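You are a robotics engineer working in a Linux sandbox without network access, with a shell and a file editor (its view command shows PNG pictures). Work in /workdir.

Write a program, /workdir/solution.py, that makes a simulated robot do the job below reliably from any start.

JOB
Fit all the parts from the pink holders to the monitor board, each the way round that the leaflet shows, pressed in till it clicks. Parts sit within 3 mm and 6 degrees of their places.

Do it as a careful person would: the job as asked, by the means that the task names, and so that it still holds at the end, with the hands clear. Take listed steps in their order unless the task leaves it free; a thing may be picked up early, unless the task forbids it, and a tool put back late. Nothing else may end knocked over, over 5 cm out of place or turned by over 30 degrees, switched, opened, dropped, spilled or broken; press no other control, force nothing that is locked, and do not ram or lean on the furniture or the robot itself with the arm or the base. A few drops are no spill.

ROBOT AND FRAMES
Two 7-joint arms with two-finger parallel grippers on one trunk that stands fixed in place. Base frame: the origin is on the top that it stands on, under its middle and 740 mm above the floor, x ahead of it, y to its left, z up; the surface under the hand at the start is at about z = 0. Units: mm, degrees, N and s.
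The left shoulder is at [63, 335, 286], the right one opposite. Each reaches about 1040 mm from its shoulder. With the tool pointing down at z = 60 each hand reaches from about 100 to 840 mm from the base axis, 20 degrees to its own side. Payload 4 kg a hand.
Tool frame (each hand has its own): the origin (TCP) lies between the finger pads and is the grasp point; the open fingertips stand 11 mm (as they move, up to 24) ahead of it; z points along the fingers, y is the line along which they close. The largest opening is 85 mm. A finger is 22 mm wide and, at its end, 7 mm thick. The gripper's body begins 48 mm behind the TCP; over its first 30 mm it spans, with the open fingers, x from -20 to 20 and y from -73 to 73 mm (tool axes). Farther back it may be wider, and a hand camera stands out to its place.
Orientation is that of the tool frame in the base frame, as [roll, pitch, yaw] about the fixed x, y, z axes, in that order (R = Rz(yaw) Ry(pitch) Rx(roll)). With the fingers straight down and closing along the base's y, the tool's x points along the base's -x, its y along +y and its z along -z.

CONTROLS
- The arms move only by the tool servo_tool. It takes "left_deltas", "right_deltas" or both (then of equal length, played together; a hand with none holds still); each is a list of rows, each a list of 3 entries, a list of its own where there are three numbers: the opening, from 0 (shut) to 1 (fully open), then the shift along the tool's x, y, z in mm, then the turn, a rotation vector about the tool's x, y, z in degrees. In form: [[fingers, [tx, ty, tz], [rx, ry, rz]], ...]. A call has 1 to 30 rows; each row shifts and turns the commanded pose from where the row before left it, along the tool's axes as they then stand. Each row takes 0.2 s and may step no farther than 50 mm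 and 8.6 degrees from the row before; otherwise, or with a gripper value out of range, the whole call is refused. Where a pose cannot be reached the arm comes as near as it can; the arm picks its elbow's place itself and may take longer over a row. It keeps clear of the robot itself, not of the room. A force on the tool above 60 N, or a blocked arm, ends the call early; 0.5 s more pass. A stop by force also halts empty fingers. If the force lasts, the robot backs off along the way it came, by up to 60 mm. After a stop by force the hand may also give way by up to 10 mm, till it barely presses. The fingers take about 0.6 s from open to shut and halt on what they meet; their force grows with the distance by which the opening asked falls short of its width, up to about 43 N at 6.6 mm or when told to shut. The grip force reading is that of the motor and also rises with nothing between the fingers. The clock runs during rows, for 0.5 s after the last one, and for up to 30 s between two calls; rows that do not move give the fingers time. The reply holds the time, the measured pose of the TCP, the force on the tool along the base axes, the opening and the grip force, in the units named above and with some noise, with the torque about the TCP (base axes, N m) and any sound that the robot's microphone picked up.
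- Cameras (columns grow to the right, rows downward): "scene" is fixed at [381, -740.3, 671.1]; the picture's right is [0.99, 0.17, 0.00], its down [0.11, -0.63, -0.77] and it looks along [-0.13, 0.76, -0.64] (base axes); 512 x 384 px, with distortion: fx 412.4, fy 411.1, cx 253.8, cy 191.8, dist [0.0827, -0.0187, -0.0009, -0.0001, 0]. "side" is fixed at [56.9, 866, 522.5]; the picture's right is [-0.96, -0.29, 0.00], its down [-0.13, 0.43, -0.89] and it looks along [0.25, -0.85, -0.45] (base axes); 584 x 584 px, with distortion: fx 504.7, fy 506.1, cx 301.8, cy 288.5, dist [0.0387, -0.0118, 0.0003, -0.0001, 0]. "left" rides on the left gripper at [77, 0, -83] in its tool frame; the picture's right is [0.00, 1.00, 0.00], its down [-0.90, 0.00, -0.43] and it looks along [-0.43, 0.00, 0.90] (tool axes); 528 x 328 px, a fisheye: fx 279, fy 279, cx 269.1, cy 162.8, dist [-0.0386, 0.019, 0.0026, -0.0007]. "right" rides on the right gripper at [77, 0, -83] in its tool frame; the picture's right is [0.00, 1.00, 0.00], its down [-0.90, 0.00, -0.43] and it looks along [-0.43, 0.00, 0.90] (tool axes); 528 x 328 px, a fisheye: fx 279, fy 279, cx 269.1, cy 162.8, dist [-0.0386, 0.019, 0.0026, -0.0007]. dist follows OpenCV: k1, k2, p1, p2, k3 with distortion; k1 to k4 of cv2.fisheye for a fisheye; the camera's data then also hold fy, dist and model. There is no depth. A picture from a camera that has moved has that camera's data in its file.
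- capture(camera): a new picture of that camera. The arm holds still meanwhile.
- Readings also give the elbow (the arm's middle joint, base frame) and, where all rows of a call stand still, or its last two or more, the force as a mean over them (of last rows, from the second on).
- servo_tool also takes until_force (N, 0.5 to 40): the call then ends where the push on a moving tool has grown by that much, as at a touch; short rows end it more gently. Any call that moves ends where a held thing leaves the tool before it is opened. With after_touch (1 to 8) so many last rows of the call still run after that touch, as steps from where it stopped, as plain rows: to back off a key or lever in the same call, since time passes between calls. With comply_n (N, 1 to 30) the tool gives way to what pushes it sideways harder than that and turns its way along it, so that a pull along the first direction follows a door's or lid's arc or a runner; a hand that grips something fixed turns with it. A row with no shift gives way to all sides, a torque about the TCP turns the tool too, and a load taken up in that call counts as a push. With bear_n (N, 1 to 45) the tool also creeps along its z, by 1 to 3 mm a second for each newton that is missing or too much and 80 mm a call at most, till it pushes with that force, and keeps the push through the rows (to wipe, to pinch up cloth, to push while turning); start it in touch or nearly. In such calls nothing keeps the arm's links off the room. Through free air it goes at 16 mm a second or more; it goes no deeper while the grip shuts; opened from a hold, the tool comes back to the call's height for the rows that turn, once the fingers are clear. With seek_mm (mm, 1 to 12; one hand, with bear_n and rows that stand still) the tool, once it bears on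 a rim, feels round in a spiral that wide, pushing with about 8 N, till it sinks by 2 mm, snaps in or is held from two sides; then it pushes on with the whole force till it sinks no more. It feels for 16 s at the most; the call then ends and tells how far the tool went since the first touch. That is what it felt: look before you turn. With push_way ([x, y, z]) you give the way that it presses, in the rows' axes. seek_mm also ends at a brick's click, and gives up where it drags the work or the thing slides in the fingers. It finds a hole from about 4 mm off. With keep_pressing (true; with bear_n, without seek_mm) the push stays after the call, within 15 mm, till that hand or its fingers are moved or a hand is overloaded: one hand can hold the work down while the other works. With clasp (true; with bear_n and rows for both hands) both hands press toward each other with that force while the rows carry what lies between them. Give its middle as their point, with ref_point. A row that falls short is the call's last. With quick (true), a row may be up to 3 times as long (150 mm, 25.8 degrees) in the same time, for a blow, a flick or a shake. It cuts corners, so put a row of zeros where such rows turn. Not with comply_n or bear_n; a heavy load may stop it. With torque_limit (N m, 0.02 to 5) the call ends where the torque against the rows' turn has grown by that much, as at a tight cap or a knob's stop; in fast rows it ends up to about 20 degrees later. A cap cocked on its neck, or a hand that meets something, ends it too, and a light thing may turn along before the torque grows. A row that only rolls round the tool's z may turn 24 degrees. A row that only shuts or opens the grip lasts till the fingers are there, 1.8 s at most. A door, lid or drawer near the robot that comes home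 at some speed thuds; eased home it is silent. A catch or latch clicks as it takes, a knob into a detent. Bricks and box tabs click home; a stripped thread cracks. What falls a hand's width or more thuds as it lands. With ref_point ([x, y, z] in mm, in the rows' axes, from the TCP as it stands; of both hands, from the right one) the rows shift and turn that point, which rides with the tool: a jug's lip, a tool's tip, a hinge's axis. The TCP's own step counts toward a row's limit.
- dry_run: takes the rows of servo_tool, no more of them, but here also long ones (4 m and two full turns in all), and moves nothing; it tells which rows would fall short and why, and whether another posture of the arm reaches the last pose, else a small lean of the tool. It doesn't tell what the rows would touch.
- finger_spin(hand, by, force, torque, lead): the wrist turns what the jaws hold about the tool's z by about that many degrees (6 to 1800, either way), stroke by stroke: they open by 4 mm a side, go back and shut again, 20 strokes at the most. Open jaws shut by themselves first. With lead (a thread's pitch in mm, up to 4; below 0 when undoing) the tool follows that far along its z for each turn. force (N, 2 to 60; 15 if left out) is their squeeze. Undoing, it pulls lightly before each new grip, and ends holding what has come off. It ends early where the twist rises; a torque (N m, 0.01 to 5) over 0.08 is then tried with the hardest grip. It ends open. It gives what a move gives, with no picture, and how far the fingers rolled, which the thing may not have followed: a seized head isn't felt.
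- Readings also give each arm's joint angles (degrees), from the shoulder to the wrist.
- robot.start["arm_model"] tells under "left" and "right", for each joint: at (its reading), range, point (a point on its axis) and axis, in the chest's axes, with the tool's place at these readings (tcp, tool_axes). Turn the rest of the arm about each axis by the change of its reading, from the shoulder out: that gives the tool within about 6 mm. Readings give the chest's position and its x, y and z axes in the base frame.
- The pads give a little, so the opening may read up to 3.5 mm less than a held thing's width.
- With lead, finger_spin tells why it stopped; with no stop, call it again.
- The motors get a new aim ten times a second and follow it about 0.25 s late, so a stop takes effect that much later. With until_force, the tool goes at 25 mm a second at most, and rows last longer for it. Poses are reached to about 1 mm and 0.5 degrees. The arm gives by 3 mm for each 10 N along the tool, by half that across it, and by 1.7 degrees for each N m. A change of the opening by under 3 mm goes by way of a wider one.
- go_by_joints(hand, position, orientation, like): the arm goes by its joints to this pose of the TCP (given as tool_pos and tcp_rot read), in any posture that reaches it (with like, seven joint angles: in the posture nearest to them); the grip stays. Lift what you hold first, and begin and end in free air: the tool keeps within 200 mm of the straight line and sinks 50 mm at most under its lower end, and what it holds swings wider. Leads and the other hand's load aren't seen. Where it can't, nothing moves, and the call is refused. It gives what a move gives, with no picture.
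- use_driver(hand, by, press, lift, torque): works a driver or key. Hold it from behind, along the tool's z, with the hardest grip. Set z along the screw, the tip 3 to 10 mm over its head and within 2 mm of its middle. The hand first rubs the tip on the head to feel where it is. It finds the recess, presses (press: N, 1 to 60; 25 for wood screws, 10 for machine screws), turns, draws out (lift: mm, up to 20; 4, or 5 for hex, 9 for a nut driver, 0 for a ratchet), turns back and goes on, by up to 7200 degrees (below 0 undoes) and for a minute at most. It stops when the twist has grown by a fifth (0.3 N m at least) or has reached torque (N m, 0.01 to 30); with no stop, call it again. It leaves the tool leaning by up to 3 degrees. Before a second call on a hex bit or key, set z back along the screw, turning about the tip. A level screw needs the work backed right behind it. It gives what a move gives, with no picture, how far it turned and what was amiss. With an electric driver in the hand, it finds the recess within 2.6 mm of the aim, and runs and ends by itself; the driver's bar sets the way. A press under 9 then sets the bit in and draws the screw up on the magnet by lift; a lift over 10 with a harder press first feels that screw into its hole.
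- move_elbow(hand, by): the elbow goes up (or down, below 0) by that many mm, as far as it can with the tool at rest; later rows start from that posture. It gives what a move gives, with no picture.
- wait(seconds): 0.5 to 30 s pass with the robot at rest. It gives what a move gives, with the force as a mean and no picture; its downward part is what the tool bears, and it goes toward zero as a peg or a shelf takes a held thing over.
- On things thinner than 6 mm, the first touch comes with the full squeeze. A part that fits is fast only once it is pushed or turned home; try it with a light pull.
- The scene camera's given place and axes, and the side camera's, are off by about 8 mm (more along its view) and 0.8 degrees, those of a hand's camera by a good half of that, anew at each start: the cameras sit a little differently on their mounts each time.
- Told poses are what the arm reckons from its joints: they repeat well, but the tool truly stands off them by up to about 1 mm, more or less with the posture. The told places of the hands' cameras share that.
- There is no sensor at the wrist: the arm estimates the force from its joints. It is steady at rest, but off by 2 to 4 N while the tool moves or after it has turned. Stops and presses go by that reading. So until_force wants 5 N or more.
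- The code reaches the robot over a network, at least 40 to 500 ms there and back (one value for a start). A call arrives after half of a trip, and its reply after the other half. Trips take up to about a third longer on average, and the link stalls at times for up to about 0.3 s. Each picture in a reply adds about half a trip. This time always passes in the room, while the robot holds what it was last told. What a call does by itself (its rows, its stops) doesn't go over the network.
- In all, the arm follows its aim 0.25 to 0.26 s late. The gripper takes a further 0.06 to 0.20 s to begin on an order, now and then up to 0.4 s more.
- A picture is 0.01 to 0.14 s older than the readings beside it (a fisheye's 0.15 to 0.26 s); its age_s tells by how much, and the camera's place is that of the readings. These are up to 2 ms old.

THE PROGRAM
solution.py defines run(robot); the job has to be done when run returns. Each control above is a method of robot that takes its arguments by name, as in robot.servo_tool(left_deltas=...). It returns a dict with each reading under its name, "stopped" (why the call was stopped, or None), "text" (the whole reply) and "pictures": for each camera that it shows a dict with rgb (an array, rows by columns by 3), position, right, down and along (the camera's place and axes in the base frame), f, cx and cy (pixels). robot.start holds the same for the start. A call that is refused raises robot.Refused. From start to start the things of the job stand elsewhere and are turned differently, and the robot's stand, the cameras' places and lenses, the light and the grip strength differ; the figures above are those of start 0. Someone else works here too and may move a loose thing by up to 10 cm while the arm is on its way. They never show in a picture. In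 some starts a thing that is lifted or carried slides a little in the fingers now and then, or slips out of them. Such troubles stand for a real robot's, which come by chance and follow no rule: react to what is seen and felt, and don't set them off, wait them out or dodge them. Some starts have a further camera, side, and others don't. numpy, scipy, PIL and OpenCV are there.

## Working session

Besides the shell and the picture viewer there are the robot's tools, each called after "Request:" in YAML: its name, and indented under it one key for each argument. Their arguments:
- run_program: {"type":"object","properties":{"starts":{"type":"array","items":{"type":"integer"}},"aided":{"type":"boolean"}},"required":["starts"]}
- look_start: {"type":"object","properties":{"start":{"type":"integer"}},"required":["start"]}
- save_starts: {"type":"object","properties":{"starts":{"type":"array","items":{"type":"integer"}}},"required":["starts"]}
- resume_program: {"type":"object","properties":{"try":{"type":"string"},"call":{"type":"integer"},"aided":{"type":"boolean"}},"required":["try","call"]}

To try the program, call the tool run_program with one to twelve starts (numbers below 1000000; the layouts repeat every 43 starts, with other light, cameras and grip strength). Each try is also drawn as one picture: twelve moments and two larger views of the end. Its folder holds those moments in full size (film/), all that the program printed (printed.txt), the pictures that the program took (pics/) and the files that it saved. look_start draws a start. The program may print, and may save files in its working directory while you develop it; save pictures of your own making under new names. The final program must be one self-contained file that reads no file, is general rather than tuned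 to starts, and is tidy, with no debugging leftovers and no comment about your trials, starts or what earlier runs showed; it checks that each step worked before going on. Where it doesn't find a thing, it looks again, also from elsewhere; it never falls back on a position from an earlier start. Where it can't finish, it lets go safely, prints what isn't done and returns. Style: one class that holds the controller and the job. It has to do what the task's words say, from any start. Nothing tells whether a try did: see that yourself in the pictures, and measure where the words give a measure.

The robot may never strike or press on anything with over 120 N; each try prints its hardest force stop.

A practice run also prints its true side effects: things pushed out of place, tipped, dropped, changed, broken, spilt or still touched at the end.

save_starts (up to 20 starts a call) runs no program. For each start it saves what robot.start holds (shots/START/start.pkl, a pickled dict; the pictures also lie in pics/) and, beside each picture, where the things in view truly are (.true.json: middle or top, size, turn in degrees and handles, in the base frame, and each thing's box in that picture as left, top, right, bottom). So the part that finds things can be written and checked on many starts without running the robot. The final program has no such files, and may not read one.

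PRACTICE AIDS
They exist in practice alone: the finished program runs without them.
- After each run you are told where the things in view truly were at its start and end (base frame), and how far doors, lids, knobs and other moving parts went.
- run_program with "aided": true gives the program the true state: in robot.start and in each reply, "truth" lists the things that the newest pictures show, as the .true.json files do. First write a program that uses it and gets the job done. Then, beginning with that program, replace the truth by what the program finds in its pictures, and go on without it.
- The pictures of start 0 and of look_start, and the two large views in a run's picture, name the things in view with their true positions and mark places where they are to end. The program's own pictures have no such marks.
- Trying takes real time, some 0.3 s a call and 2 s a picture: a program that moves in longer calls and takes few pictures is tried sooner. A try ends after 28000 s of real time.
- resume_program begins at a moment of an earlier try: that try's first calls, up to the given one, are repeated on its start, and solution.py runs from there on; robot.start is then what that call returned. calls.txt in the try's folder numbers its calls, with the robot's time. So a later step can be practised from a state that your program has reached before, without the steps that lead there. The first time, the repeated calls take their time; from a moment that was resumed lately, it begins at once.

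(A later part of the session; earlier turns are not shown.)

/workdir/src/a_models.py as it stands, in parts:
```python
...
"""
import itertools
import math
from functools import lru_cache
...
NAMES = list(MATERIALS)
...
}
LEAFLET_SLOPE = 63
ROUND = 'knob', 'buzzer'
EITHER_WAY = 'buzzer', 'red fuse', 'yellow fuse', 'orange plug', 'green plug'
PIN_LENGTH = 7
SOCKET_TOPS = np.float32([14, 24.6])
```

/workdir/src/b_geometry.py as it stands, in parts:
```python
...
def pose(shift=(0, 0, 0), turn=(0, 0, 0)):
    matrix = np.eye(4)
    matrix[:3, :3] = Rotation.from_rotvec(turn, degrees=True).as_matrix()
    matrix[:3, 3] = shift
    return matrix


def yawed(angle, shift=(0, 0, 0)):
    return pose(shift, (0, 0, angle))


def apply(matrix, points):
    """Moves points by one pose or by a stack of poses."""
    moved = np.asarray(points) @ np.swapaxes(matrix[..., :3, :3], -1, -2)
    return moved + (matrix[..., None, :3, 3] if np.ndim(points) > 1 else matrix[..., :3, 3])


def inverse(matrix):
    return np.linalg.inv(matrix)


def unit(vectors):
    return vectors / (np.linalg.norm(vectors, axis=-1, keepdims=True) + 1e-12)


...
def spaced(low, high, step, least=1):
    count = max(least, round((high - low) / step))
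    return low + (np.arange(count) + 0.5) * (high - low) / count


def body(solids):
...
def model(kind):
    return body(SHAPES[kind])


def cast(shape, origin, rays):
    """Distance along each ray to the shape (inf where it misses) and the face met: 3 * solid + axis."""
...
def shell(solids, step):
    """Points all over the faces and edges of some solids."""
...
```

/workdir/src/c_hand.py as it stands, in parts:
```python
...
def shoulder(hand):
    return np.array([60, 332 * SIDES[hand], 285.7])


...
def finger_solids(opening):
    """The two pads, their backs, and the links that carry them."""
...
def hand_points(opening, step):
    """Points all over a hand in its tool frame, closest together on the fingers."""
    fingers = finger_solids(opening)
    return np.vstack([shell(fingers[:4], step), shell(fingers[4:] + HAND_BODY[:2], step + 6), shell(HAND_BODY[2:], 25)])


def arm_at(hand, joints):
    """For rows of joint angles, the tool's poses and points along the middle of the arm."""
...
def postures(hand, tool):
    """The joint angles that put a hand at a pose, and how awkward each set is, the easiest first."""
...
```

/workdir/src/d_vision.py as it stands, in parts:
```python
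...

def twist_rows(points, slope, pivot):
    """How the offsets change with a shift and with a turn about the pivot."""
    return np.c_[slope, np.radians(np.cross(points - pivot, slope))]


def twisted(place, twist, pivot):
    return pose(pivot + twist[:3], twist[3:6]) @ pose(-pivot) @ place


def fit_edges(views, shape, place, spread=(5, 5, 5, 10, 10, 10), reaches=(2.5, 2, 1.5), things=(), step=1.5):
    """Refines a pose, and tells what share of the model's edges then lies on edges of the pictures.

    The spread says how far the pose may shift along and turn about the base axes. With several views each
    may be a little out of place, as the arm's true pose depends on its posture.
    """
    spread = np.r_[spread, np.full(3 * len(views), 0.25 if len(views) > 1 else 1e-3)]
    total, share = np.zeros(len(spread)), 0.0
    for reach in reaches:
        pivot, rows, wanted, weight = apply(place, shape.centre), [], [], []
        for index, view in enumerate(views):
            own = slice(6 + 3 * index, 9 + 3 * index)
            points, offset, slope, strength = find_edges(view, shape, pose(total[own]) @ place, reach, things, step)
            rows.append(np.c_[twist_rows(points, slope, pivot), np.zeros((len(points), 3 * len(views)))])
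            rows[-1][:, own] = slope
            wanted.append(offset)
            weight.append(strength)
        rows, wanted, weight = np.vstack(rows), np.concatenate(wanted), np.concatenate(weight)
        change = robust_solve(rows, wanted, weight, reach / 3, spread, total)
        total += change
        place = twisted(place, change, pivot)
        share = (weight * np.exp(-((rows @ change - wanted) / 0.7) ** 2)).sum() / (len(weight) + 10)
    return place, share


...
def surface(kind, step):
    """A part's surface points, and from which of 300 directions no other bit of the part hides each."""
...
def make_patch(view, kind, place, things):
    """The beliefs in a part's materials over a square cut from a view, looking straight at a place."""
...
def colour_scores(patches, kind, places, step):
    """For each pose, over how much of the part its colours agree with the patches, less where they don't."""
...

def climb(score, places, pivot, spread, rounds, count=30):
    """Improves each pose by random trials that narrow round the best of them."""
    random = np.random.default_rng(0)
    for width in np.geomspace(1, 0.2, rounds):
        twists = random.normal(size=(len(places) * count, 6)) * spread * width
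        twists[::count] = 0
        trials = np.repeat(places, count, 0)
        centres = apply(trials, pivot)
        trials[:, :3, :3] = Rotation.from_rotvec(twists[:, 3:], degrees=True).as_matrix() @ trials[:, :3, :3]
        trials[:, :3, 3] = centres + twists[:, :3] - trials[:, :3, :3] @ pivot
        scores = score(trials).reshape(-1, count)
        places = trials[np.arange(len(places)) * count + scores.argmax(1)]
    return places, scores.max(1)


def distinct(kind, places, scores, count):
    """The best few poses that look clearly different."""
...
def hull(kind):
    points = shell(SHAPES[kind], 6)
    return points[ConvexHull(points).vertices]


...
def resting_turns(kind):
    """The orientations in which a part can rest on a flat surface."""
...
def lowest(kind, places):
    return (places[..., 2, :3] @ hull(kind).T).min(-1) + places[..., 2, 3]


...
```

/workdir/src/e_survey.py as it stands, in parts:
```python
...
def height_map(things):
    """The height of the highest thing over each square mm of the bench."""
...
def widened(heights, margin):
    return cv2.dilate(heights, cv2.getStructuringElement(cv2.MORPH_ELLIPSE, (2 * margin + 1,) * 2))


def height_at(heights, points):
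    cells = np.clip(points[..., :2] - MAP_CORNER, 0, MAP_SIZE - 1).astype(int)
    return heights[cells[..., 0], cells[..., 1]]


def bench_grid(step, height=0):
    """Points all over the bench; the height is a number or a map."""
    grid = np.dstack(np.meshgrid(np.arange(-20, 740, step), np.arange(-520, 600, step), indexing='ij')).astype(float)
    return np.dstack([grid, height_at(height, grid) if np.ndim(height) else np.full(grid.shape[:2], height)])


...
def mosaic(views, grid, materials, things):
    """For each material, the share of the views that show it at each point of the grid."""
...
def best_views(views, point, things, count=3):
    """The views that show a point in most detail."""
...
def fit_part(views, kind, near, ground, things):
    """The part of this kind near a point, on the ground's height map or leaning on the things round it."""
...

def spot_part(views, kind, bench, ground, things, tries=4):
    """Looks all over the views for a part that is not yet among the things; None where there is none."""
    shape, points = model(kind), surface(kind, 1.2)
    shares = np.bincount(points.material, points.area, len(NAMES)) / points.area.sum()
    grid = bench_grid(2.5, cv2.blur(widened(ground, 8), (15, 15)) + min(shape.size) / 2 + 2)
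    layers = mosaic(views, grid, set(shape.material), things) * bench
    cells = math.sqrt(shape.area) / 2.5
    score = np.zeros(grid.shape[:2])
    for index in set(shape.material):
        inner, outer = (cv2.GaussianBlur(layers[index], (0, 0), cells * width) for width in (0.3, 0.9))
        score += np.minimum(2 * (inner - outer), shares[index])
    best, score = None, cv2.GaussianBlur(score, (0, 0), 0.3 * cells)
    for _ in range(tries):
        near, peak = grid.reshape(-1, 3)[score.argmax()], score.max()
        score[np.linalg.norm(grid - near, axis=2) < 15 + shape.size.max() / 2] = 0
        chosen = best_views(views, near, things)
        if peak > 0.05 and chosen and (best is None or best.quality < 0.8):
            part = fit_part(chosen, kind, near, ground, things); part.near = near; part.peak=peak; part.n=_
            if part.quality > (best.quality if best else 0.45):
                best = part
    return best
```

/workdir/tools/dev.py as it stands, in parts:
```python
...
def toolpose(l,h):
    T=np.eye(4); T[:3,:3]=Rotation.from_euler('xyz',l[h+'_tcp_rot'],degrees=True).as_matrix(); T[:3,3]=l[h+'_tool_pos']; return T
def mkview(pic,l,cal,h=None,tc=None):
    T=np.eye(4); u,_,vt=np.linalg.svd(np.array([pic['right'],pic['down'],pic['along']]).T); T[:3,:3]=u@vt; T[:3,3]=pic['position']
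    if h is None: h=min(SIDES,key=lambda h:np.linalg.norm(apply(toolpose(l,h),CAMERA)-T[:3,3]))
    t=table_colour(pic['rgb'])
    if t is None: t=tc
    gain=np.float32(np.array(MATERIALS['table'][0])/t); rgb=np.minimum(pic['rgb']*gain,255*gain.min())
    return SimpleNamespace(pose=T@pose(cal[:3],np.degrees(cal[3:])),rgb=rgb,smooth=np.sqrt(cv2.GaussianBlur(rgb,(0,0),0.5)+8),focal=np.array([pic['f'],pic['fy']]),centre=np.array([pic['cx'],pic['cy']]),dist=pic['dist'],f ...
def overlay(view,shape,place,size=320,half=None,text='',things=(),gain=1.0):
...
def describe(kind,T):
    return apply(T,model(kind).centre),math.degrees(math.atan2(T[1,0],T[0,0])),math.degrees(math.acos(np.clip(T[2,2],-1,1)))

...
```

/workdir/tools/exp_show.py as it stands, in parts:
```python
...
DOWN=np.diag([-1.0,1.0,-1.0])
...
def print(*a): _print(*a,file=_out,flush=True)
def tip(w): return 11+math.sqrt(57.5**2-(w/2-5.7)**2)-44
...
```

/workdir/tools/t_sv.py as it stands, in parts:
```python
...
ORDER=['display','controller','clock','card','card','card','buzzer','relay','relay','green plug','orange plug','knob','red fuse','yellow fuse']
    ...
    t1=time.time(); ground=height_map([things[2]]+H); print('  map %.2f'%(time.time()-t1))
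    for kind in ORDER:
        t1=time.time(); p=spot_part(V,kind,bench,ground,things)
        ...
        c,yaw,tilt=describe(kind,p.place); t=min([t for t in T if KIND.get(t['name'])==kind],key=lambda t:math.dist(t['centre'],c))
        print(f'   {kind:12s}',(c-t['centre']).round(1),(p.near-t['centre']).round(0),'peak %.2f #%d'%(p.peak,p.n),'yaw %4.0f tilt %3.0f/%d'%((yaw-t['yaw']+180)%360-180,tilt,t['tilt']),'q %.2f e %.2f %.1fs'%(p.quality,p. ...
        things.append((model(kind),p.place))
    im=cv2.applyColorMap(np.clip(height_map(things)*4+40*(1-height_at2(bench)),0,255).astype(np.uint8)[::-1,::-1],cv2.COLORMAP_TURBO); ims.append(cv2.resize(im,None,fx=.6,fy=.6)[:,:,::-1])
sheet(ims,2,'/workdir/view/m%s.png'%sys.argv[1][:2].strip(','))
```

```bash
cd /workdir; python3 - <<'E'
s=open('src/a_models.py').read()
s=s.replace("import itertools\n","import heapq\nimport itertools\n")
s=s.replace("PIN_LENGTH = 7\n","PIN_LENGTH = 7\n")
open('src/a_models.py','w').write(s)

s=open('src/e_survey.py').read()
s=s.replace("; part.near = near; part.peak=peak; part.n=_","")
a=s.index("def spot_part")
s=s[:a]+'''def likeness(views, kind, grid, bench, things):
    """How much each point of the grid looks like the middle of a blob in this kind's colours."""
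    shape, points = model(kind), surface(kind, 1.2)
    shares = np.bincount(points.material, points.area, len(NAMES)) / points.area.sum()
    layers, cells = mosaic(views, grid, set(shape.material), things) * bench, math.sqrt(shape.area) / 2.5
    score = np.zeros(grid.shape[:2])
    for index in set(shape.material):
        inner, outer = (cv2.GaussianBlur(layers[index], (0, 0), cells * width) for width in (0.3, 0.9))
        score += np.minimum(2 * (inner - outer), shares[index])
    return cv2.GaussianBlur(score, (0, 0), 0.3 * cells)


def spot_part(views, kind, bench, ground, things, tries=5):
    """Looks all over the views for a part that is not yet among the things; None where there is none."""
    size, floor = model(kind).size, cv2.blur(widened(ground, 8), (15, 15))
    grids = np.array([bench_grid(2.5, floor + rise) for rise in np.arange(min(size) / 2 + 2, size[2], 18)])
    score, best = np.array([likeness(views, kind, grid, bench, things) for grid in grids]), None
    for _ in range(tries):
        near, peak = grids.reshape(-1, 3)[score.argmax()], score.max()
        score[np.linalg.norm(grids[..., :2] - near[:2], axis=-1) < 10 + size.max() / 2] = 0
        chosen = best_views(views, near, things)
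        if peak > 0.1 and chosen and (best is None or best.quality < 0.8):
            part = fit_part(chosen, kind, near, ground, things)
            if part.quality > (best.quality if best else 0.5):
                best = part
    return best
'''
s=s.replace('''def bench_grid(''','''def clearance(heights, points):
    """How far a set of points, or each of several sets, keeps above a height map."""
    return (points[..., 2] - height_at(heights, points)).min(-1, initial=1e3)


def bench_grid(''')
open('src/e_survey.py','w').write(s)

s=open('src/d_vision.py').read()
s=s.replace('''def fit_edges(views, shape, place, spread=(5, 5, 5, 10, 10, 10), reaches=(2.5, 2, 1.5), things=(), step=1.5):
    """Refines a pose, and tells what share of the model's edges then lies on edges of the pictures.

    The spread says how far the pose may shift along and turn about the base axes. With several views each
    may be a little out of place, as the arm's true pose depends on its posture.
    """
''','''def fit_edges(views, shape, place, spread, reaches=(2.5, 2, 1.5), things=(), step=1.5, axes=np.eye(3)):
    """Refines a pose, and tells what share of the model's edges then lies on edges of the pictures.

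    The spread says how far the pose may shift along and turn about the axes. With several views each may
    be a little out of place, as the arm's true pose depends on its posture.
    """
    frame = np.kron(np.eye(2), axes)
''')
s=s.replace("rows.append(np.c_[twist_rows(points, slope, pivot), np.zeros((len(points), 3 * len(views)))])","rows.append(np.c_[np.c_[slope, np.radians(np.cross(points - pivot, slope))] @ frame,\n                              np.zeros((len(points), 3 * len(views)))])")
s=s.replace("        place = twisted(place, change, pivot)\n","        place = pose(pivot + axes @ change[:3], axes @ change[3:6]) @ pose(-pivot) @ place\n")
a=s.index("def twist_rows"); b=s.index("def fit_edges"); s=s[:a]+s[b:]
s=s.replace("def climb(score, places, pivot, spread, rounds, count=30):","def climb(score, places, pivot, spread, rounds, axes=np.eye(3), count=30):")
s=s.replace("* spread * width\n","* spread * width @ np.kron(np.eye(2), axes).T\n")
s+='''

def track(views, kind, place, spread, things, axes=np.eye(3)):
    """The part that best explains the views close to a pose where it is expected."""
    shape = model(kind)
    patches = [make_patch(view, kind, apply(place, shape.centre), things) for view in views]
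    found = climb(lambda trials: colour_scores(patches, kind, trials, 1.2), np.array([place] * 3), shape.centre, spread, 7, axes)
    results = []
    for start, bonus in ((place, 0.08), (found[0][found[1].argmax()], 0)):
        fitted, share = fit_edges(views, shape, start, spread, (3, 2, 1.5), things, axes=axes)
        quality = colour_scores(patches, kind, fitted[None], 1.2)[0] + share + bonus
        results.append(SimpleNamespace(kind=kind, place=fitted, quality=quality, edges=share))
    return max(results, key=lambda part: part.quality)
'''
open('src/d_vision.py','w').write(s)
s=open('tools/t_sv.py').read()
s=s.replace("(p.near-t['centre']).round(0),'peak %.2f #%d'%(p.peak,p.n),","")
open('tools/t_sv.py','w').write(s)
E
cat > src/f_plan.py <<'E'


# ---------------------------------------------------------------- routes

TRAVEL_FLOOR = 62
ARM_GIRTH = 52 * np.array([(1, 0, 0), (-1, 0, 0), (0, 1, 0), (0, -1, 0), (0, 0, -1)])
# From roomy to tight: margin beside the fingers, opening beyond the part's width, and the cost of so little room.
FITS = (3, 14, 0), (2, 8, 0.5), (1, 4, 1.5)


def room_among(things):
    """Height maps of the things: as they are, for gripping beside them, and for travelling over them."""
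    heights = height_map(things)
    return SimpleNamespace(heights=heights, nearby=ndimage.maximum_filter(heights, 81),
                           gripping=[widened(heights, margin) for margin, _, _ in FITS],
                           travel=np.maximum(widened(heights, 6) + 6, TRAVEL_FLOOR))


def arm_is_clear(arm, room):
    return clearance(room.travel, (arm[:, :, None] + ARM_GIRTH).reshape(len(arm), -1, 3)) > 0


def clear_postures(hand, tool, room):
    joints, costs = postures(hand, tool)
    clear = arm_is_clear(arm_at(hand, joints)[1], room) if len(joints) else []
    return joints[clear], costs[clear]


def lifted(tool, points, room):
    """The tool's pose raised till its points are free to travel."""
    return pose((0, 0, max(0, 5 - clearance(room.travel, apply(tool, points))))) @ tool


def joint_gap(first, second):
    return np.abs(first - second).max(-1)


def postures_over(hand, above, below, room):
    """The postures at the upper pose from which the hand can go straight to the lower one, with their costs."""
    (joints, costs), (lower, lower_costs) = clear_postures(hand, above, room), clear_postures(hand, below, room)
    onward = np.where(joint_gap(joints[:, None], lower) < 30, lower_costs, np.inf).min(1, initial=np.inf)
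    costs = np.maximum(costs, onward)
    order = np.argsort(costs)[:np.isfinite(costs).sum()]
    return joints[order], costs[order]


def hop_is_clear(hand, first, second, points, room):
    """Whether the arm may go from one (joints, tool pose) to another with all joints turning evenly."""
    tools, arm = arm_at(hand, np.linspace(first[0], second[0], int(joint_gap(first[0], second[0]) / 1.5) + 3))
    path = tools[:, :3, 3]
    path += np.linspace(first[1][:3, 3] - path[0], 0, len(path))
    if path[:, 2].min() < path[[0, -1], 2].min() - 35:
        return False
    if np.linalg.norm(path - np.linspace(path[0], path[-1], len(path)), axis=1).max() > 175:
        return False
    return arm_is_clear(arm, room)[2:].all() and clearance(room.travel, apply(tools[1:], points)).min() > 0


def plan_route(hand, start, goal, below, points, room, refused):
    """The (joints, tool pose) stops on a short, low and clear way from the start to the goal pose, or None."""
    ends, end_costs = postures_over(hand, goal, below, room)
    chosen = []
    for index, joints in enumerate(ends):
        if len(chosen) < 6 and all(joint_gap(joints, ends[other]) > 30 for other in chosen):
            chosen.append(index)
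    if not chosen:
        return None
    ends = ends[chosen]
    stops, tolls = [start] + [(joints, goal) for joints in ends], [0, *(60 * end_costs[chosen])]
    wanted = [(start[0], start[1])] + [(joints, goal) for joints in ends[:3]]
    for end, share in itertools.product(ends[:3], (0.25, 0.5, 0.75)):
        joints = start[0] + share * (end - start[0])
        wanted.append((joints, lifted(arm_at(hand, joints)[0][0], points, room)))
    wanted += [(like, yawed(yaw, (x, y * SIDES[hand], 130)) @ DOWN) for like in (start[0], ends[0])
               for x, y in ((300, 130), (330, 400)) for yaw in range(0, 360, 90)]
    for (like, tool), rise in itertools.product(wanted, (15, 70, 180)):
        tool = pose((0, 0, rise)) @ tool
        joints, costs = clear_postures(hand, tool, room)
        if len(joints) and tool[2, 3] < 520:
            stops.append((joints[(joint_gap(joints, like) + 10 * costs).argmin()], tool))
            tolls.append(30 + max(0, tool[2, 3] - max(start[1][2, 3], goal[2, 3])))
    joints = np.array([stop[0] for stop in stops])
    still_to_go = (joint_gap(joints[:, None], ends) + tolls[1:len(ends) + 1]).min(1)
    still_to_go[1:len(ends) + 1] = 0
    queue, reached = [(0, 0, [0])], set()
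    while queue:
        _, cost, route = heapq.heappop(queue)
        last = route[-1]
        if last in reached or len(route) == 2 and any(joint_gap(joints[last], other) < 8 for other in refused):
            continue
        if last and not hop_is_clear(hand, stops[route[-2]], stops[last], points, room):
            continue
        if 1 <= last <= len(ends):
            return [stops[index] for index in route[1:]]
        reached.add(last)
        for index, total in enumerate(cost + joint_gap(joints, joints[last]) + tolls):
            if index not in reached:
                heapq.heappush(queue, (total + still_to_go[index], total, route + [index]))
    return None


def plan_views(hand, joints, point, room, things, turn):
    """Three tool poses from which a hand's camera sees a point from different sides, and their cost."""
    options, outward = [], unit((point - shoulder(hand)) * (1, 1, 0))
    for yaw, aside, lean in itertools.product(range(0, 360, 30), (-80, -40, 0, 40, 80), (0, 22)):
        tool = pose(turn=lean * np.cross((0, 0, 1), outward)) @ yawed(yaw + turn) @ DOWN
        sight = tool[:3, :3] @ yawed(aside)[:3, :3] @ (-0.5, 0, 0.866)
        tool[:3, 3] = point - 195 * sight - tool[:3, :3] @ CAMERA
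        rise = lifted(tool, hand_points(FULL_OPENING, 12), room)[2, 3] - tool[2, 3]
        tool[2, 3] += rise
        eye = apply(tool, CAMERA)
        hidden = any(cast(shape, apply(inverse(place), eye), unit(point - eye)[None] @ place[:3, :3])[0][0]
                     < math.dist(point, eye) - 25 for shape, place in things)
        reachable, costs = clear_postures(hand, tool, room) if rise < 50 and not hidden else ([], [])
        if len(reachable):
            cost = 0.3 * costs[0] + rise / 30 + lean / 40 + (abs(sight[2] + 0.84) / 0.12) ** 2
            options.append((tool, reachable[0], cost, unit(sight * (1, 1, 0))))
    if len(options) < 3:
        return [], np.inf
    tools, stances, costs, sides = (np.array(column) for column in zip(*options))
    chosen, total = [], 0
    for _ in range(3):
        costs_now = costs + joint_gap(stances, joints) / 120
        index = costs_now.argmin()
        chosen.append(tools[index])
        total, joints = total + costs_now[index], stances[index]
        costs = costs + 3 * np.maximum(0, sides @ sides[index]) ** 2 + 0.3 * (1 + sides @ sides[index])
    return chosen, total


# ---------------------------------------------------------------- grips

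def symmetry(kind):
    return 24 if kind in ROUND else 2 if kind in EITHER_WAY else 1


@lru_cache(None)
def grips(kind):
    """The ways to hold a part, grouped by how the tool is turned in the part's frame.

    A group's shifts lead, in the tool's axes, from the part's centre to the TCP. A grip costs little where
    the pads touch a wide patch, well inside their edges and over the part's axis.
    """
    shape, groups = model(kind), []
    points, step = shell(shape.solids, 1) - shape.centre, 1 if min(shape.size) < 6 else 1.5
    for heading, lean in itertools.product(range(0, 360 // symmetry(kind), 90), np.arange(-180, 180, 7.5)):
        tool = yawed(heading, shape.centre) @ pose(turn=(0, lean, 0)) @ DOWN
        local = points @ tool[:3, :3]
        width = 2 * local[:, 1].max()
        face = local[local[:, 1] > width / 2 - 0.25] * (1, 0, 1)
        face = face[np.linspace(0, len(face) - 1, min(len(face), 157)).astype(int)]
        reach, first = min(np.abs(face[:, 0]).max() + 9, 22), face[:, 2].min() - tip(width)
        shifts = np.array(list(itertools.product(spaced(-reach, reach, 1.3 * step), [0], first + np.arange(1, 28, step))))
        pad = face - shifts[:, None]
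        inside = np.minimum(11 - np.abs(pad[..., 0]), tip(width) - pad[..., 2])
        weight = np.clip(inside / 1.5, 1e-9, 1)
        weight /= weight.sum(1, keepdims=True)
        middle = weight @ face
        spread = np.sqrt(np.maximum(0, weight @ (face ** 2).sum(1) - (middle ** 2).sum(1)))
        lever = np.linalg.norm((middle @ tool[:3, :3].T)[:, :2], axis=1)
        costs = (0.15 * np.maximum(0, 5 - inside.max(1)) ** 2 + 3 / (spread + 0.5) + 1.5 * (lever / (spread + 1)) ** 2
                 + 0.3 * ((middle - shifts)[:, 0] / 11) ** 2 + width / 80)
        keep = (inside.max(1) > 1.2) & (costs < 5) & (local[:, 2].min() - shifts[:, 2] > tip(width) - 48)
        if keep.any():
            groups.append(SimpleNamespace(tool=tool, lean=lean, width=width, shifts=shifts[keep], costs=costs[keep]))
    return groups


def way_out(tool):
    """The direction nearest to straight up in which the open fingers slide off a part."""
    return unit((0, 0, 1) - tool[2, 1] * tool[:3, 1])


def opening_for(width, extra):
    return min(FULL_OPENING, math.ceil(width + extra))


def finger_room(tool, width, shifts, room):
    """For each shift of a tool pose, the cost of the room round the hand and the opening that fits there."""
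    costs, openings, offsets = np.full(len(shifts), np.inf), np.zeros(len(shifts)), shifts @ tool[:3, :3].T
    steps = (0,) if abs(tool[2, 1]) < 0.1 else (0, 10, 25)
    for (_, extra, toll), heights in zip(FITS, room.gripping):
        opening = opening_for(width, extra)
        points = apply(tool, np.vstack([hand_points(opening, 4), shell(finger_solids(width)[:2], 4)]))
        points = np.vstack([points + step * way_out(tool) for step in steps])
        points = points[points[:, 2] + offsets[:, 2].min() < height_at(room.nearby, points) + 3]
        chosen = np.flatnonzero(np.isinf(costs) & (points[:, 2].min(initial=1e3) + offsets[:, 2] > 0.7))
        gap = clearance(heights, points + offsets[chosen, None])
        costs[chosen] = np.where(gap > 0.7, toll + 0.1 * np.maximum(0, 2.5 - gap) ** 2, np.inf)
        openings[chosen] = opening
    return costs, openings


def pose_above(tool, points, room):
    """The pose from which the fingers come down on a part, and to which they go back."""
    above = tool
    for _ in range(3):
        above = pose(way_out(tool) * (lifted(above, points, room)[2, 3] - above[2, 3]) / way_out(tool)[2]) @ above
    return above


def site(kind, place, room, steepest, dislike):
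    """What it costs to hold a part at a place with the tool tilted by no more than the steepest angle.

    The costs of a group of grips, by hand, equivalent pose of the part and shift, are worked out on demand.
    """
    groups = grips(kind)
    places = np.array([place @ yawed(angle) for angle in range(0, 360, 360 // symmetry(kind))])
    tools = places @ np.array([group.tool for group in groups])[:, None]
    tilt, slant = np.degrees([np.arccos(np.clip(-tools[..., 2, 2], -1, 1)), np.arcsin(np.abs(tools[..., 2, 1]))])
    leaning = np.where((tilt < steepest) & (slant < 35), (tilt / dislike) ** 2 + (slant / 20) ** 2, np.inf)

    @lru_cache(None)
    def costs(index):
        group = groups[index]
        total = np.full((len(SIDES), len(places), len(group.shifts)), np.inf)
        openings = np.zeros(total.shape[1:])
        for variant in np.flatnonzero(np.isfinite(leaning[index])):
            tight, openings[variant] = finger_room(tools[index, variant], group.width, group.shifts, room)
            if np.isfinite(tight).any():
                below = tools[index, variant] @ pose(group.shifts[(tight + group.costs).argmin()])
                above = pose_above(below, hand_points(opening_for(group.width, 14), 12), room)
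                for side, hand in enumerate(SIDES if above[2, 3] - below[2, 3] < 130 else ()):
                    awkward = postures_over(hand, above, below, room)[1].min(initial=np.inf)
                    total[side, variant] = tight + leaning[index, variant] + 0.3 * awkward
        return total, openings

    return SimpleNamespace(places=places, least=leaning.min(1), costs=costs)


def plan_grip(kind, source, target, tolls, limit=14):
    """The best grip that suits two sites, or None. The tolls are further costs by hand and group."""
    groups, best = grips(kind), None
    bounds = source.least + target.least + tolls.min(0) + [group.costs.min() for group in groups]
    for index in np.argsort(bounds):
        if bounds[index] + 0.4 > limit:
            break
        group, (taking, taking_openings) = groups[index], source.costs(index)
        if np.isinf(taking).all():
            continue
        giving, giving_openings = target.costs(index)
        total = taking.min(1) + giving.min(1) + group.costs + tolls[:, index, None]
        if total.min() < limit:
            limit, (side, shift) = total.min(), np.unravel_index(total.argmin(), total.shape)
            first, second = taking[side, :, shift].argmin(), giving[side, :, shift].argmin()
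            best = SimpleNamespace(
                cost=limit, hand=list(SIDES)[side], key=(side, index), width=group.width,
                tool=group.tool @ pose(group.shifts[shift]), source=source.places[first], target=target.places[second],
                opening=taking_openings[first, shift], release=giving_openings[second, shift])
    return best


def free_spots(bench, room, near, count):
    """Places on the bare bench with room all round, the roomiest and nearest first."""
    grid = bench_grid(2.5)
    space = 2.5 * ndimage.distance_transform_edt(np.pad(bench & (height_at(room.heights, grid) == 0), 1))[1:-1, 1:-1]
    score = np.minimum(space, 70) - 0.04 * np.linalg.norm(grid - near, axis=2) - 0.2 * np.maximum(0, 200 - grid[..., 0])
    spots = []
    for _ in range(count):
        spots.append(grid.reshape(-1, 3)[score.argmax()])
        score[np.linalg.norm(grid - spots[-1], axis=2) < 110] = -1e3
    return spots


def resting_places(kind, spots):
    """Poses in which a part could be put down at these spots, the upright ones first."""
    turns = resting_turns(kind)[::2]
    turns = turns[(turns[:, 2, 2] > -0.2) & ((turns[:, 2, 2] < 0.99) | (kind not in TOP_HEAVY))]
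    turns = distinct(kind, turns, turns[:, 2, 2], 60)
    places = np.array([pose(spot - turn[:3, :3] @ model(kind).centre) @ turn for turn in turns for spot in spots])
    places[:, 2, 3] -= lowest(kind, places)
    return places
E
python3 - <<'E'
s=open('/workdir/src/a_models.py').read()
s=s.replace("PIN_LENGTH = 7\n","""TOP_HEAVY = 'card', 'red fuse', 'yellow fuse'
PIN_LENGTH = 7
""")
s=s.replace("LEAFLET_SLOPE = 63\n","""# The leaflet's order, with each part's seat in the board's frame.
STEPS = [('card', (6, 6, 17.6)), ('card', (6, -22, 17.6)), ('card', (6, -50, 17.6)),
         ('display', (-60, 44, 17.6)), ('controller', (-72, -4, 17.6)),
         ('knob', (6, 44, 25.4)), ('buzzer', (46, 44, 17.6)), ('clock', (89, 42, 17.6)),
         ('relay', (54, 0, 17.6)), ('relay', (54, -42, 17.6)),
         ('red fuse', (93, 0, 17.6)), ('yellow fuse', (93, -42, 17.6)),
         ('orange plug', (-48, -50, 17.6)), ('green plug', (-88, -50, 17.6))]
LEAFLET_SLOPE = 63
""")
open('/workdir/src/a_models.py','w').write(s)
E
cd tools; python3 - <<'E'
s=open('t_sv.py').read()
s=s.replace("        things.append((model(kind),p.place))","        things.append((model(kind),p.place)); parts.append(p)").replace("    for kind in ORDER:","    parts=[]; fixed=list(things)\n    for kind in ORDER:")
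s=s.replace("    im=cv2.applyColorMap","    pickle.dump((board,fixed,bench,parts),open(f'w{s}.pkl','wb'))\n    im=cv2.applyColorMap")
open('t_sv.py','w').write(s)
E
python3 t_sv.py 5,22 > /tmp/a.txt & python3 t_sv.py 26,29 > /tmp/b.txt; wait; cat /tmp/a.txt /tmp/b.txt | grep -E "card|relay|NONE" | cut -c1-120
```

```text
   card         [ 0.3  0.7 -2.7] yaw   -0 tilt   0/0 q 0.90 e 0.68 4.0s
   card         [-0.3  0.7 -2.7] yaw   -2 tilt   0/0 q 0.83 e 0.64 3.4s
   card         [ 1.1 -0.5 -0.8] yaw   -0 tilt   0/0 q 0.86 e 0.70 5.3s
   relay        [ 0.5 -0.4 -0.7] yaw    0 tilt   0/0 q 1.20 e 0.70 3.7s
   relay        [ 1.5  0.5 -0.7] yaw    1 tilt   0/0 q 1.15 e 0.66 3.4s
   card         [ 0.3  0.9 -0.5] yaw    0 tilt   2/0 q 0.85 e 0.66 3.8s
   card         [ 1.2 -1.2 -0.7] yaw   -0 tilt   0/0 q 0.88 e 0.72 6.2s
   card         [-0.3  0.9 -0.7] yaw   -1 tilt   0/0 q 0.78 e 0.59 10.2s
   relay        [ 0.2  1.5 -0.7] yaw    1 tilt   0/0 q 1.28 e 0.67 3.1s
   relay        [ 0.8 -0.4 -0.7] yaw    0 tilt   0/0 q 1.16 e 0.72 3.1s
   card         [ 0.6  0.5 -1.2] yaw    0 tilt   1/0 q 0.91 e 0.76 4.6s
   card         [-0.3  0.6 -0.7] yaw   -1 tilt   0/0 q 0.87 e 0.70 4.8s
   card         [ 0.4  0.4 -2.7] yaw   -0 tilt   0/0 q 0.78 e 0.63 8.8s
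   relay        [ 0.   0.7 -0.7] yaw   -0 tilt   0/0 q 1.20 e 0.75 4.1s
   relay        [ 0.9 -0.2 -0.7] yaw    1 tilt   0/0 q 1.16 e 0.74 3.3s
   card         [ 0.9  0.5 -0.8] yaw    0 tilt   2/0 q 0.98 e 0.77 3.7s
   card         [ 0.4 -0.2 -0.7] yaw   -0 tilt   0/0 q 0.85 e 0.66 4.4s
   card         [ 0.5 -1.  -0.7] yaw   -1 tilt   0/0 q 0.86 e 0.72 4.7s
   relay        [ 0.8 -0.5 -0.4] yaw    0 tilt  90/90 q 1.39 e 0.68 3.3s
   relay        [-0.  -0.3 -0.7] yaw   -0 tilt   0/0 q 1.10 e 0.78 3.7s
```

```bash
cd /workdir/tools; cat > t_plan.py <<'E'
from dev import *
for s in map(int,sys.argv[1].split(',')):
    board,fixed,bench,parts=pickle.load(open(f'w{s}.pkl','rb')); fitted=[]
    q={'left':np.array([20,0,0,110,0,70,-70.]),'right':np.array([-20,0,0,110,0,70,-70.])}
    for kind,seat in STEPS:
        part=[p for p in parts if p.kind==kind][0]; parts.remove(part)
        things=fixed+[(model(p.kind),p.place) for p in parts+fitted]
        t0=time.time(); room=room_among(things); t1=time.time(); G=grips(kind); t2=time.time()
        seat=board@pose(seat); c=apply(part.place,model(kind).centre)
        vs={h:plan_views(h,q[h],c,room,things,0)[1] for h in SIDES}; t3=time.time()
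        tolls=np.zeros((2,len(G)))
        if kind=='buzzer': tolls+=[0 if -38<g.lean<-22 else np.inf for g in G]
        A=site(kind,part.place,room,63,60); B=site(kind,seat,room,56,30)
        g=plan_grip(kind,A,B,tolls); t4=time.time()
        txt=f'{s} {kind:12s} tilt {describe(kind,part.place)[2]:3.0f} views {vs["left"]:.1f} {vs["right"]:.1f} t {t1-t0:.1f} {t2-t1:.1f} {t3-t2:.1f} {t4-t3:.1f} '
        if g is None: print(txt,'NO GRIP',c)
        else:
            T1,T2=g.source@g.tool,g.target@g.tool
            pts=hand_points(g.opening,12); a=pose_above(T1,pts,room)
            r1=plan_route(g.hand,(q[g.hand],arm_at(g.hand,q[g.hand])[0][0]),a,T1,pts,room,[])
            pts=np.vstack([hand_points(round(g.width),12),apply(inverse(g.tool),hull(kind))]); a=pose_above(T1,pts,room); b=pose_above(T2,pts,room)
            qs=postures(g.hand,a)[0]; q1=qs[joint_gap(qs,r1[-1][0]).argmin()] if r1 else qs[0]
            r2=plan_route(g.hand,(q1,a),b,T2,pts,room,[]); 
            if r2: q[g.hand]=r2[-1][0]
            print(txt,f'{time.time()-t4:.1f} {g.hand:5s} cost {g.cost:.1f} w {g.width:.0f} lean {G[g.key[1]].lean:.0f} tilts {math.degrees(math.acos(-T1[2,2])):.0f} {math.degrees(math.acos(min(1,-T2[2,2]))):.0f} open {g.opening:.0f} {g.release:.0f} tip',apply(g.tool,[0,0,tip(g.width)]).round(1),r1 and [int(t[2,3]) for _,t in r1],r2 and [int(t[2,3]) for _,t in r2])
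        fitted.append(SimpleNamespace(kind=kind,place=seat))
E
python3 t_plan.py 5,22 > /tmp/a.txt 2>&1 & python3 t_plan.py 26,29 > /tmp/b.txt 2>&1; wait; cat /tmp/a.txt /tmp/b.txt
```

```text
5 card         tilt   0 views 1.7 1.9 t 0.4 0.2 1.1 0.0  0.3 right cost 0.6 w 8 lean 0 tilts 0 0 open 22 22 tip [-0.  0. 25.] [91] [116]
5 card         tilt   0 views 1.7 1.6 t 0.5 0.0 1.1 0.2  0.3 right cost 1.0 w 8 lean 0 tilts 0 0 open 22 22 tip [-0.   0.  32.5] [91] [123]
Traceback (most recent call last):
  File "/workdir/tools/t_plan.py", line 22, in <module>
    qs=postures(g.hand,a)[0]; q1=qs[joint_gap(qs,r1[-1][0]).argmin()] if r1 else qs[0]
                                    ~~~~~~~~~~~~~~~~~~~~~~~~~~~~~~^^
ValueError: attempt to get argmin of an empty sequence
26 card         tilt   1 views 1.8 1.8 t 0.5 0.2 0.9 0.0  0.2 right cost 0.6 w 8 lean 0 tilts 1 0 open 22 22 tip [-0.  0. 25.] [91] [116]
26 card         tilt   0 views 2.5 1.5 t 0.3 0.0 1.1 0.2  0.2 right cost 1.1 w 8 lean 0 tilts 0 0 open 22 22 tip [-0.   0.  32.5] [91] [123]
26 card         tilt   0 views 1.7 2.2 t 0.4 0.0 1.1 0.2  0.2 left  cost 1.1 w 8 lean 0 tilts 0 0 open 22 22 tip [ 0.  -0.  32.5] [91] [123]
26 display      tilt   0 views 2.6 1.4 t 0.2 0.3 1.0 0.0  0.2 right cost 1.1 w 36 lean 0 tilts 0 0 open 50 50 tip [0.  0.  5.2] [88] [95]
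26 controller   tilt   0 views 4.7 4.6 t 0.2 0.2 0.8 0.1  0.2 right cost 1.3 w 52 lean -8 tilts 7 8 open 66 66 tip [-0.  -0.4  5.4] [85] [93]
26 knob         tilt   0 views 1.5 2.5 t 0.2 0.0 1.0 0.8  0.2 left  cost 1.0 w 20 lean 0 tilts 0 0 open 34 34 tip [0.  0.  1.9] [90] [108, 93]
26 buzzer       tilt 171 views 1.5 1.8 t 0.2 0.0 1.0 0.0  NO GRIP [368.08 139.85  13.79]
26 clock        tilt  29 views 1.9 4.2 t 0.2 0.2 1.0 0.5  NO GRIP [ 132.3  -156.28    8.3 ]
26 relay        tilt   0 views 2.3 3.4 t 0.3 0.3 1.0 0.1  0.2 left  cost 0.8 w 15 lean 8 tilts 7 8 open 30 30 tip [-2.5  0.  12. ] [91] [103]
26 relay        tilt   0 views 3.1 2.0 t 0.2 0.0 0.9 0.1  0.3 right cost 0.8 w 15 lean 8 tilts 8 8 open 30 30 tip [-2.5  0.  12. ] [108, 91] [103]
26 red fuse     tilt  90 views 3.8 7.4 t 0.2 0.2 0.7 0.0  NO GRIP [577.82 217.92   2.  ]
26 yellow fuse  tilt  90 views 2.9 8.4 t 0.2 0.2 0.8 0.0  NO GRIP [  78.62 -228.88    2.  ]
26 orange plug  tilt   0 views 1.6 1.7 t 0.2 0.1 1.0 0.1  0.2 right cost 0.8 w 12 lean 0 tilts 0 0 open 27 27 tip [1.  0.  9.3] [90] [100]
26 green plug   tilt   0 views 3.0 2.2 t 0.2 0.1 1.0 0.1  0.2 left  cost 0.8 w 12 lean 0 tilts 0 0 open 27 27 tip [0.  0.  9.3] [90] [100]
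29 card         tilt   2 views 2.1 1.5 t 0.2 0.0 1.0 0.0  0.2 right cost 0.6 w 8 lean 0 tilts 2 0 open 22 22 tip [-0.  0. 25.] [92] [116]
29 card         tilt   0 views 1.8 1.8 t 0.2 0.0 1.1 0.2  0.2 right cost 1.0 w 8 lean 0 tilts 0 0 open 22 22 tip [-0.   0.  32.5] [91] [123]
29 card         tilt   0 views 1.7 1.5 t 0.2 0.0 1.0 0.2  0.2 right cost 1.1 w 8 lean 0 tilts 0 0 open 22 22 tip [-0.   0.  32.5] [91] [123]
29 display      tilt   0 views 1.4 3.5 t 0.2 0.0 0.8 0.0  0.2 left  cost 1.0 w 36 lean 0 tilts 0 0 open 50 50 tip [0.  0.  5.2] [88] [95]
29 controller   tilt   0 views 5.8 1.7 t 0.1 0.0 0.7 0.3  0.2 right cost 1.3 w 52 lean 0 tilts 0 0 open 66 66 tip [-0.  -0.   5.1] [84] [92]
29 knob         tilt   0 views 2.4 2.3 t 0.1 0.0 1.0 0.8  0.2 left  cost 1.0 w 20 lean 0 tilts 0 0 open 34 34 tip [0.  0.  1.9] [106, 90] [93]
29 buzzer       tilt  90 views 2.0 1.9 t 0.2 0.0 1.0 0.8  0.4 left  cost 3.6 w 22 lean -30 tilts 60 30 open 37 37 tip [-1.8  0.   5.8] [145, 88] [145, 93]
29 clock        tilt  29 views 2.3 1.9 t 0.2 0.0 0.9 0.2  NO GRIP [ 309.75 -385.04    8.3 ]
29 relay        tilt  90 views 1.6 4.9 t 0.3 0.0 0.9 0.3  0.3 left  cost 5.1 w 23 lean -30 tilts 60 30 open 37 27 tip [-0.  -3.6 11. ] [116, 111, 88] [145, 99]
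29 relay        tilt   0 views 1.8 2.4 t 0.2 0.0 1.1 0.0  0.2 left  cost 0.7 w 15 lean 0 tilts 0 0 open 30 30 tip [ 0.   0.  10.4] [105, 90] [101]
29 red fuse     tilt  90 views 7.5 2.6 t 0.2 0.0 0.8 0.2  0.3 left  cost 7.5 w 18 lean -30 tilts 60 30 open 33 23 tip [-0.  -8.3  9.6] [112, 103, 88] [112, 113, 97]
29 yellow fuse  tilt  90 views 1.5 1.7 t 0.2 0.0 1.0 1.0  0.3 right cost 9.1 w 18 lean -30 tilts 60 30 open 27 23 tip [-0.  -8.6 12.9] [113, 88] [113, 100]
29 orange plug  tilt   0 views 1.9 1.8 t 0.2 0.0 0.9 0.2  0.2 right cost 0.8 w 12 lean 0 tilts 0 0 open 27 27 tip [1.  0.  9.3] [108, 90] [100]
29 green plug   tilt  95 views 1.4 1.9 t 0.3 0.0 0.9 0.2  0.3 left  cost 7.9 w 23 lean -52 tilts 42 53 open 27 31 tip [-0.  -4.2 13.2] [108, 112, 92] [145, 105]
```

```bash
cd /workdir; ls runs view | head -70; ls runs/012*/ | head; python3 - <<'E'
import pickle,glob
for r in sorted(glob.glob('/workdir/runs/00[89]*/log.pkl')+glob.glob('/workdir/runs/012*/log.pkl')):
    L=pickle.load(open(r,'rb')); print(r,len(L),[e[0] for e in L][:40])
E
```

```text
runs:
002_start1
005_start8
006_start11
007_start11
008_start11
008_start30
009_start11
009_start13
010_start11
011_start11
012_start14
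012_start8
013_start30
014_start22
014_start26
014_start29
014_start5

view:
m.png
m26.png
m5.png
runs/012_start14/:
calls.txt
film
film.png
log.pkl
out.txt
pics
printed.txt
solution.py

/workdir/runs/008_start11/log.pkl 18 ['board', 'board', 'board', 'board', 'cell sensing card top', 'cell sensing card own', 'display module own', 'round black buzzer own', 'silver knob top', 'silver knob top', 'silver knob own', 'blue relay own', 'green terminal plug top', 'green terminal plug top', 'green terminal plug own', 'orange terminal plug top', 'orange terminal plug top', 'orange terminal plug own']
/workdir/runs/008_start30/log.pkl 21 ['board', 'board', 'board', 'board', 'cell sensing card own', 'display module own', 'purple controller module own', 'round black buzzer top', 'round black buzzer top', 'round black buzzer own', 'silver knob top', 'silver knob top', 'silver knob own', 'blue relay top', 'blue relay top', 'blue relay own', 'green terminal plug top', 'green terminal plug top', 'green terminal plug own', 'orange terminal plug top', 'orange terminal plug own']
/workdir/runs/009_start11/log.pkl 44 ['board', 'board', 'board', 'board', 'red clock module top', 'red clock module top', 'red clock module top', 'red clock module top', 'round black buzzer own', 'round black buzzer held 0', 'round black buzzer held 0', 'round black buzzer held 0', 'round black buzzer held 0', 'round black buzzer held 0', 'orange terminal plug own', 'orange terminal plug held 0', 'orange terminal plug held 0', 'orange terminal plug held 0', 'orange terminal plug held 0', 'orange terminal plug held 0', 'cell sensing card own', 'cell sensing card held 0', 'cell sensing card held 0', 'cell sensing card held 0', 'cell sensing card held 0', 'cell sensing card held 0', 'display module own', 'display module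 held 0', 'display module held 0', 'display module held 0', 'display module held 0', 'display module held 0', 'blue relay own', 'blue relay held 0', 'blue relay held 0', 'blue relay held 0', 'blue relay held 0', 'blue relay held 0', 'green terminal plug own', 'green terminal plug held 180']
/workdir/runs/012_start14/log.pkl 13 ['board', 'board', 'board', 'board', 'red clock module top', 'red clock module top', 'red clock module top', 'red clock module own', 'red clock module held 0', 'red clock module held 0', 'red clock module held 0', 'red clock module held 0', 'red clock module held 0']
/workdir/runs/012_start8/log.pkl 40 ['board', 'board', 'board', 'board', 'fuse top', 'fuse top', 'fuse top', 'leaflet', 'leaflet', 'leaflet', 'orange terminal plug own', 'orange terminal plug held 0', 'orange terminal plug held 0', 'orange terminal plug held 0', 'orange terminal plug held 0', 'orange terminal plug held 0', 'purple controller module own', 'purple controller module held 0', 'purple controller module held 0', 'purple controller module held 0', 'purple controller module held 0', 'purple controller module held 0', 'silver knob own', 'silver knob held 0', 'silver knob held 0', 'silver knob held 0', 'silver knob held 0', 'silver knob held 0', 'green terminal plug own', 'green terminal plug held 0', 'green terminal plug held 0', 'green terminal plug held 0', 'green terminal plug held 0', 'green terminal plug held 0', 'red blade fuse own', 'red blade fuse held 0', 'red blade fuse held 0', 'red blade fuse held 0', 'red blade fuse held 0', 'red blade fuse held 0']
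```

```bash
cd /workdir/tools; cat > t_fg.py <<'E'
from dev import *
L=pickle.load(open('/workdir/runs/012_start8/log.pkl','rb')); ims=[]
for i in (7,8,9):
    ims.append(cv2.resize(L[i][1]['rgb'],(792,492),interpolation=cv2.INTER_CUBIC))
ims2=[]
for i in (11,12,13,14,15,17):
    e=L[i]; v=mkview(e[1],e[2],np.zeros(6),tc=np.array([100,125,140.])); o=[h for h in SIDES if h!=v.hand][0]; T=toolpose(e[2],o)
    sh=body(finger_solids(e[2][o+'_opening'])[:6]); ims2.append(overlay(v,sh,T,size=492,half=42,gain=2.2))
a=np.hstack(ims[:2]); b=np.hstack(ims2[:3]); c=np.hstack(ims2[3:])
pad=lambda x:np.pad(x,((0,0),(0,1584-x.shape[1]),(0,0)))
cv2.imwrite('/workdir/view/m.png',np.vstack([a,pad(b),pad(c)])[:,:,::-1])
E
python3 t_fg.py
```

```text
(no output)
```

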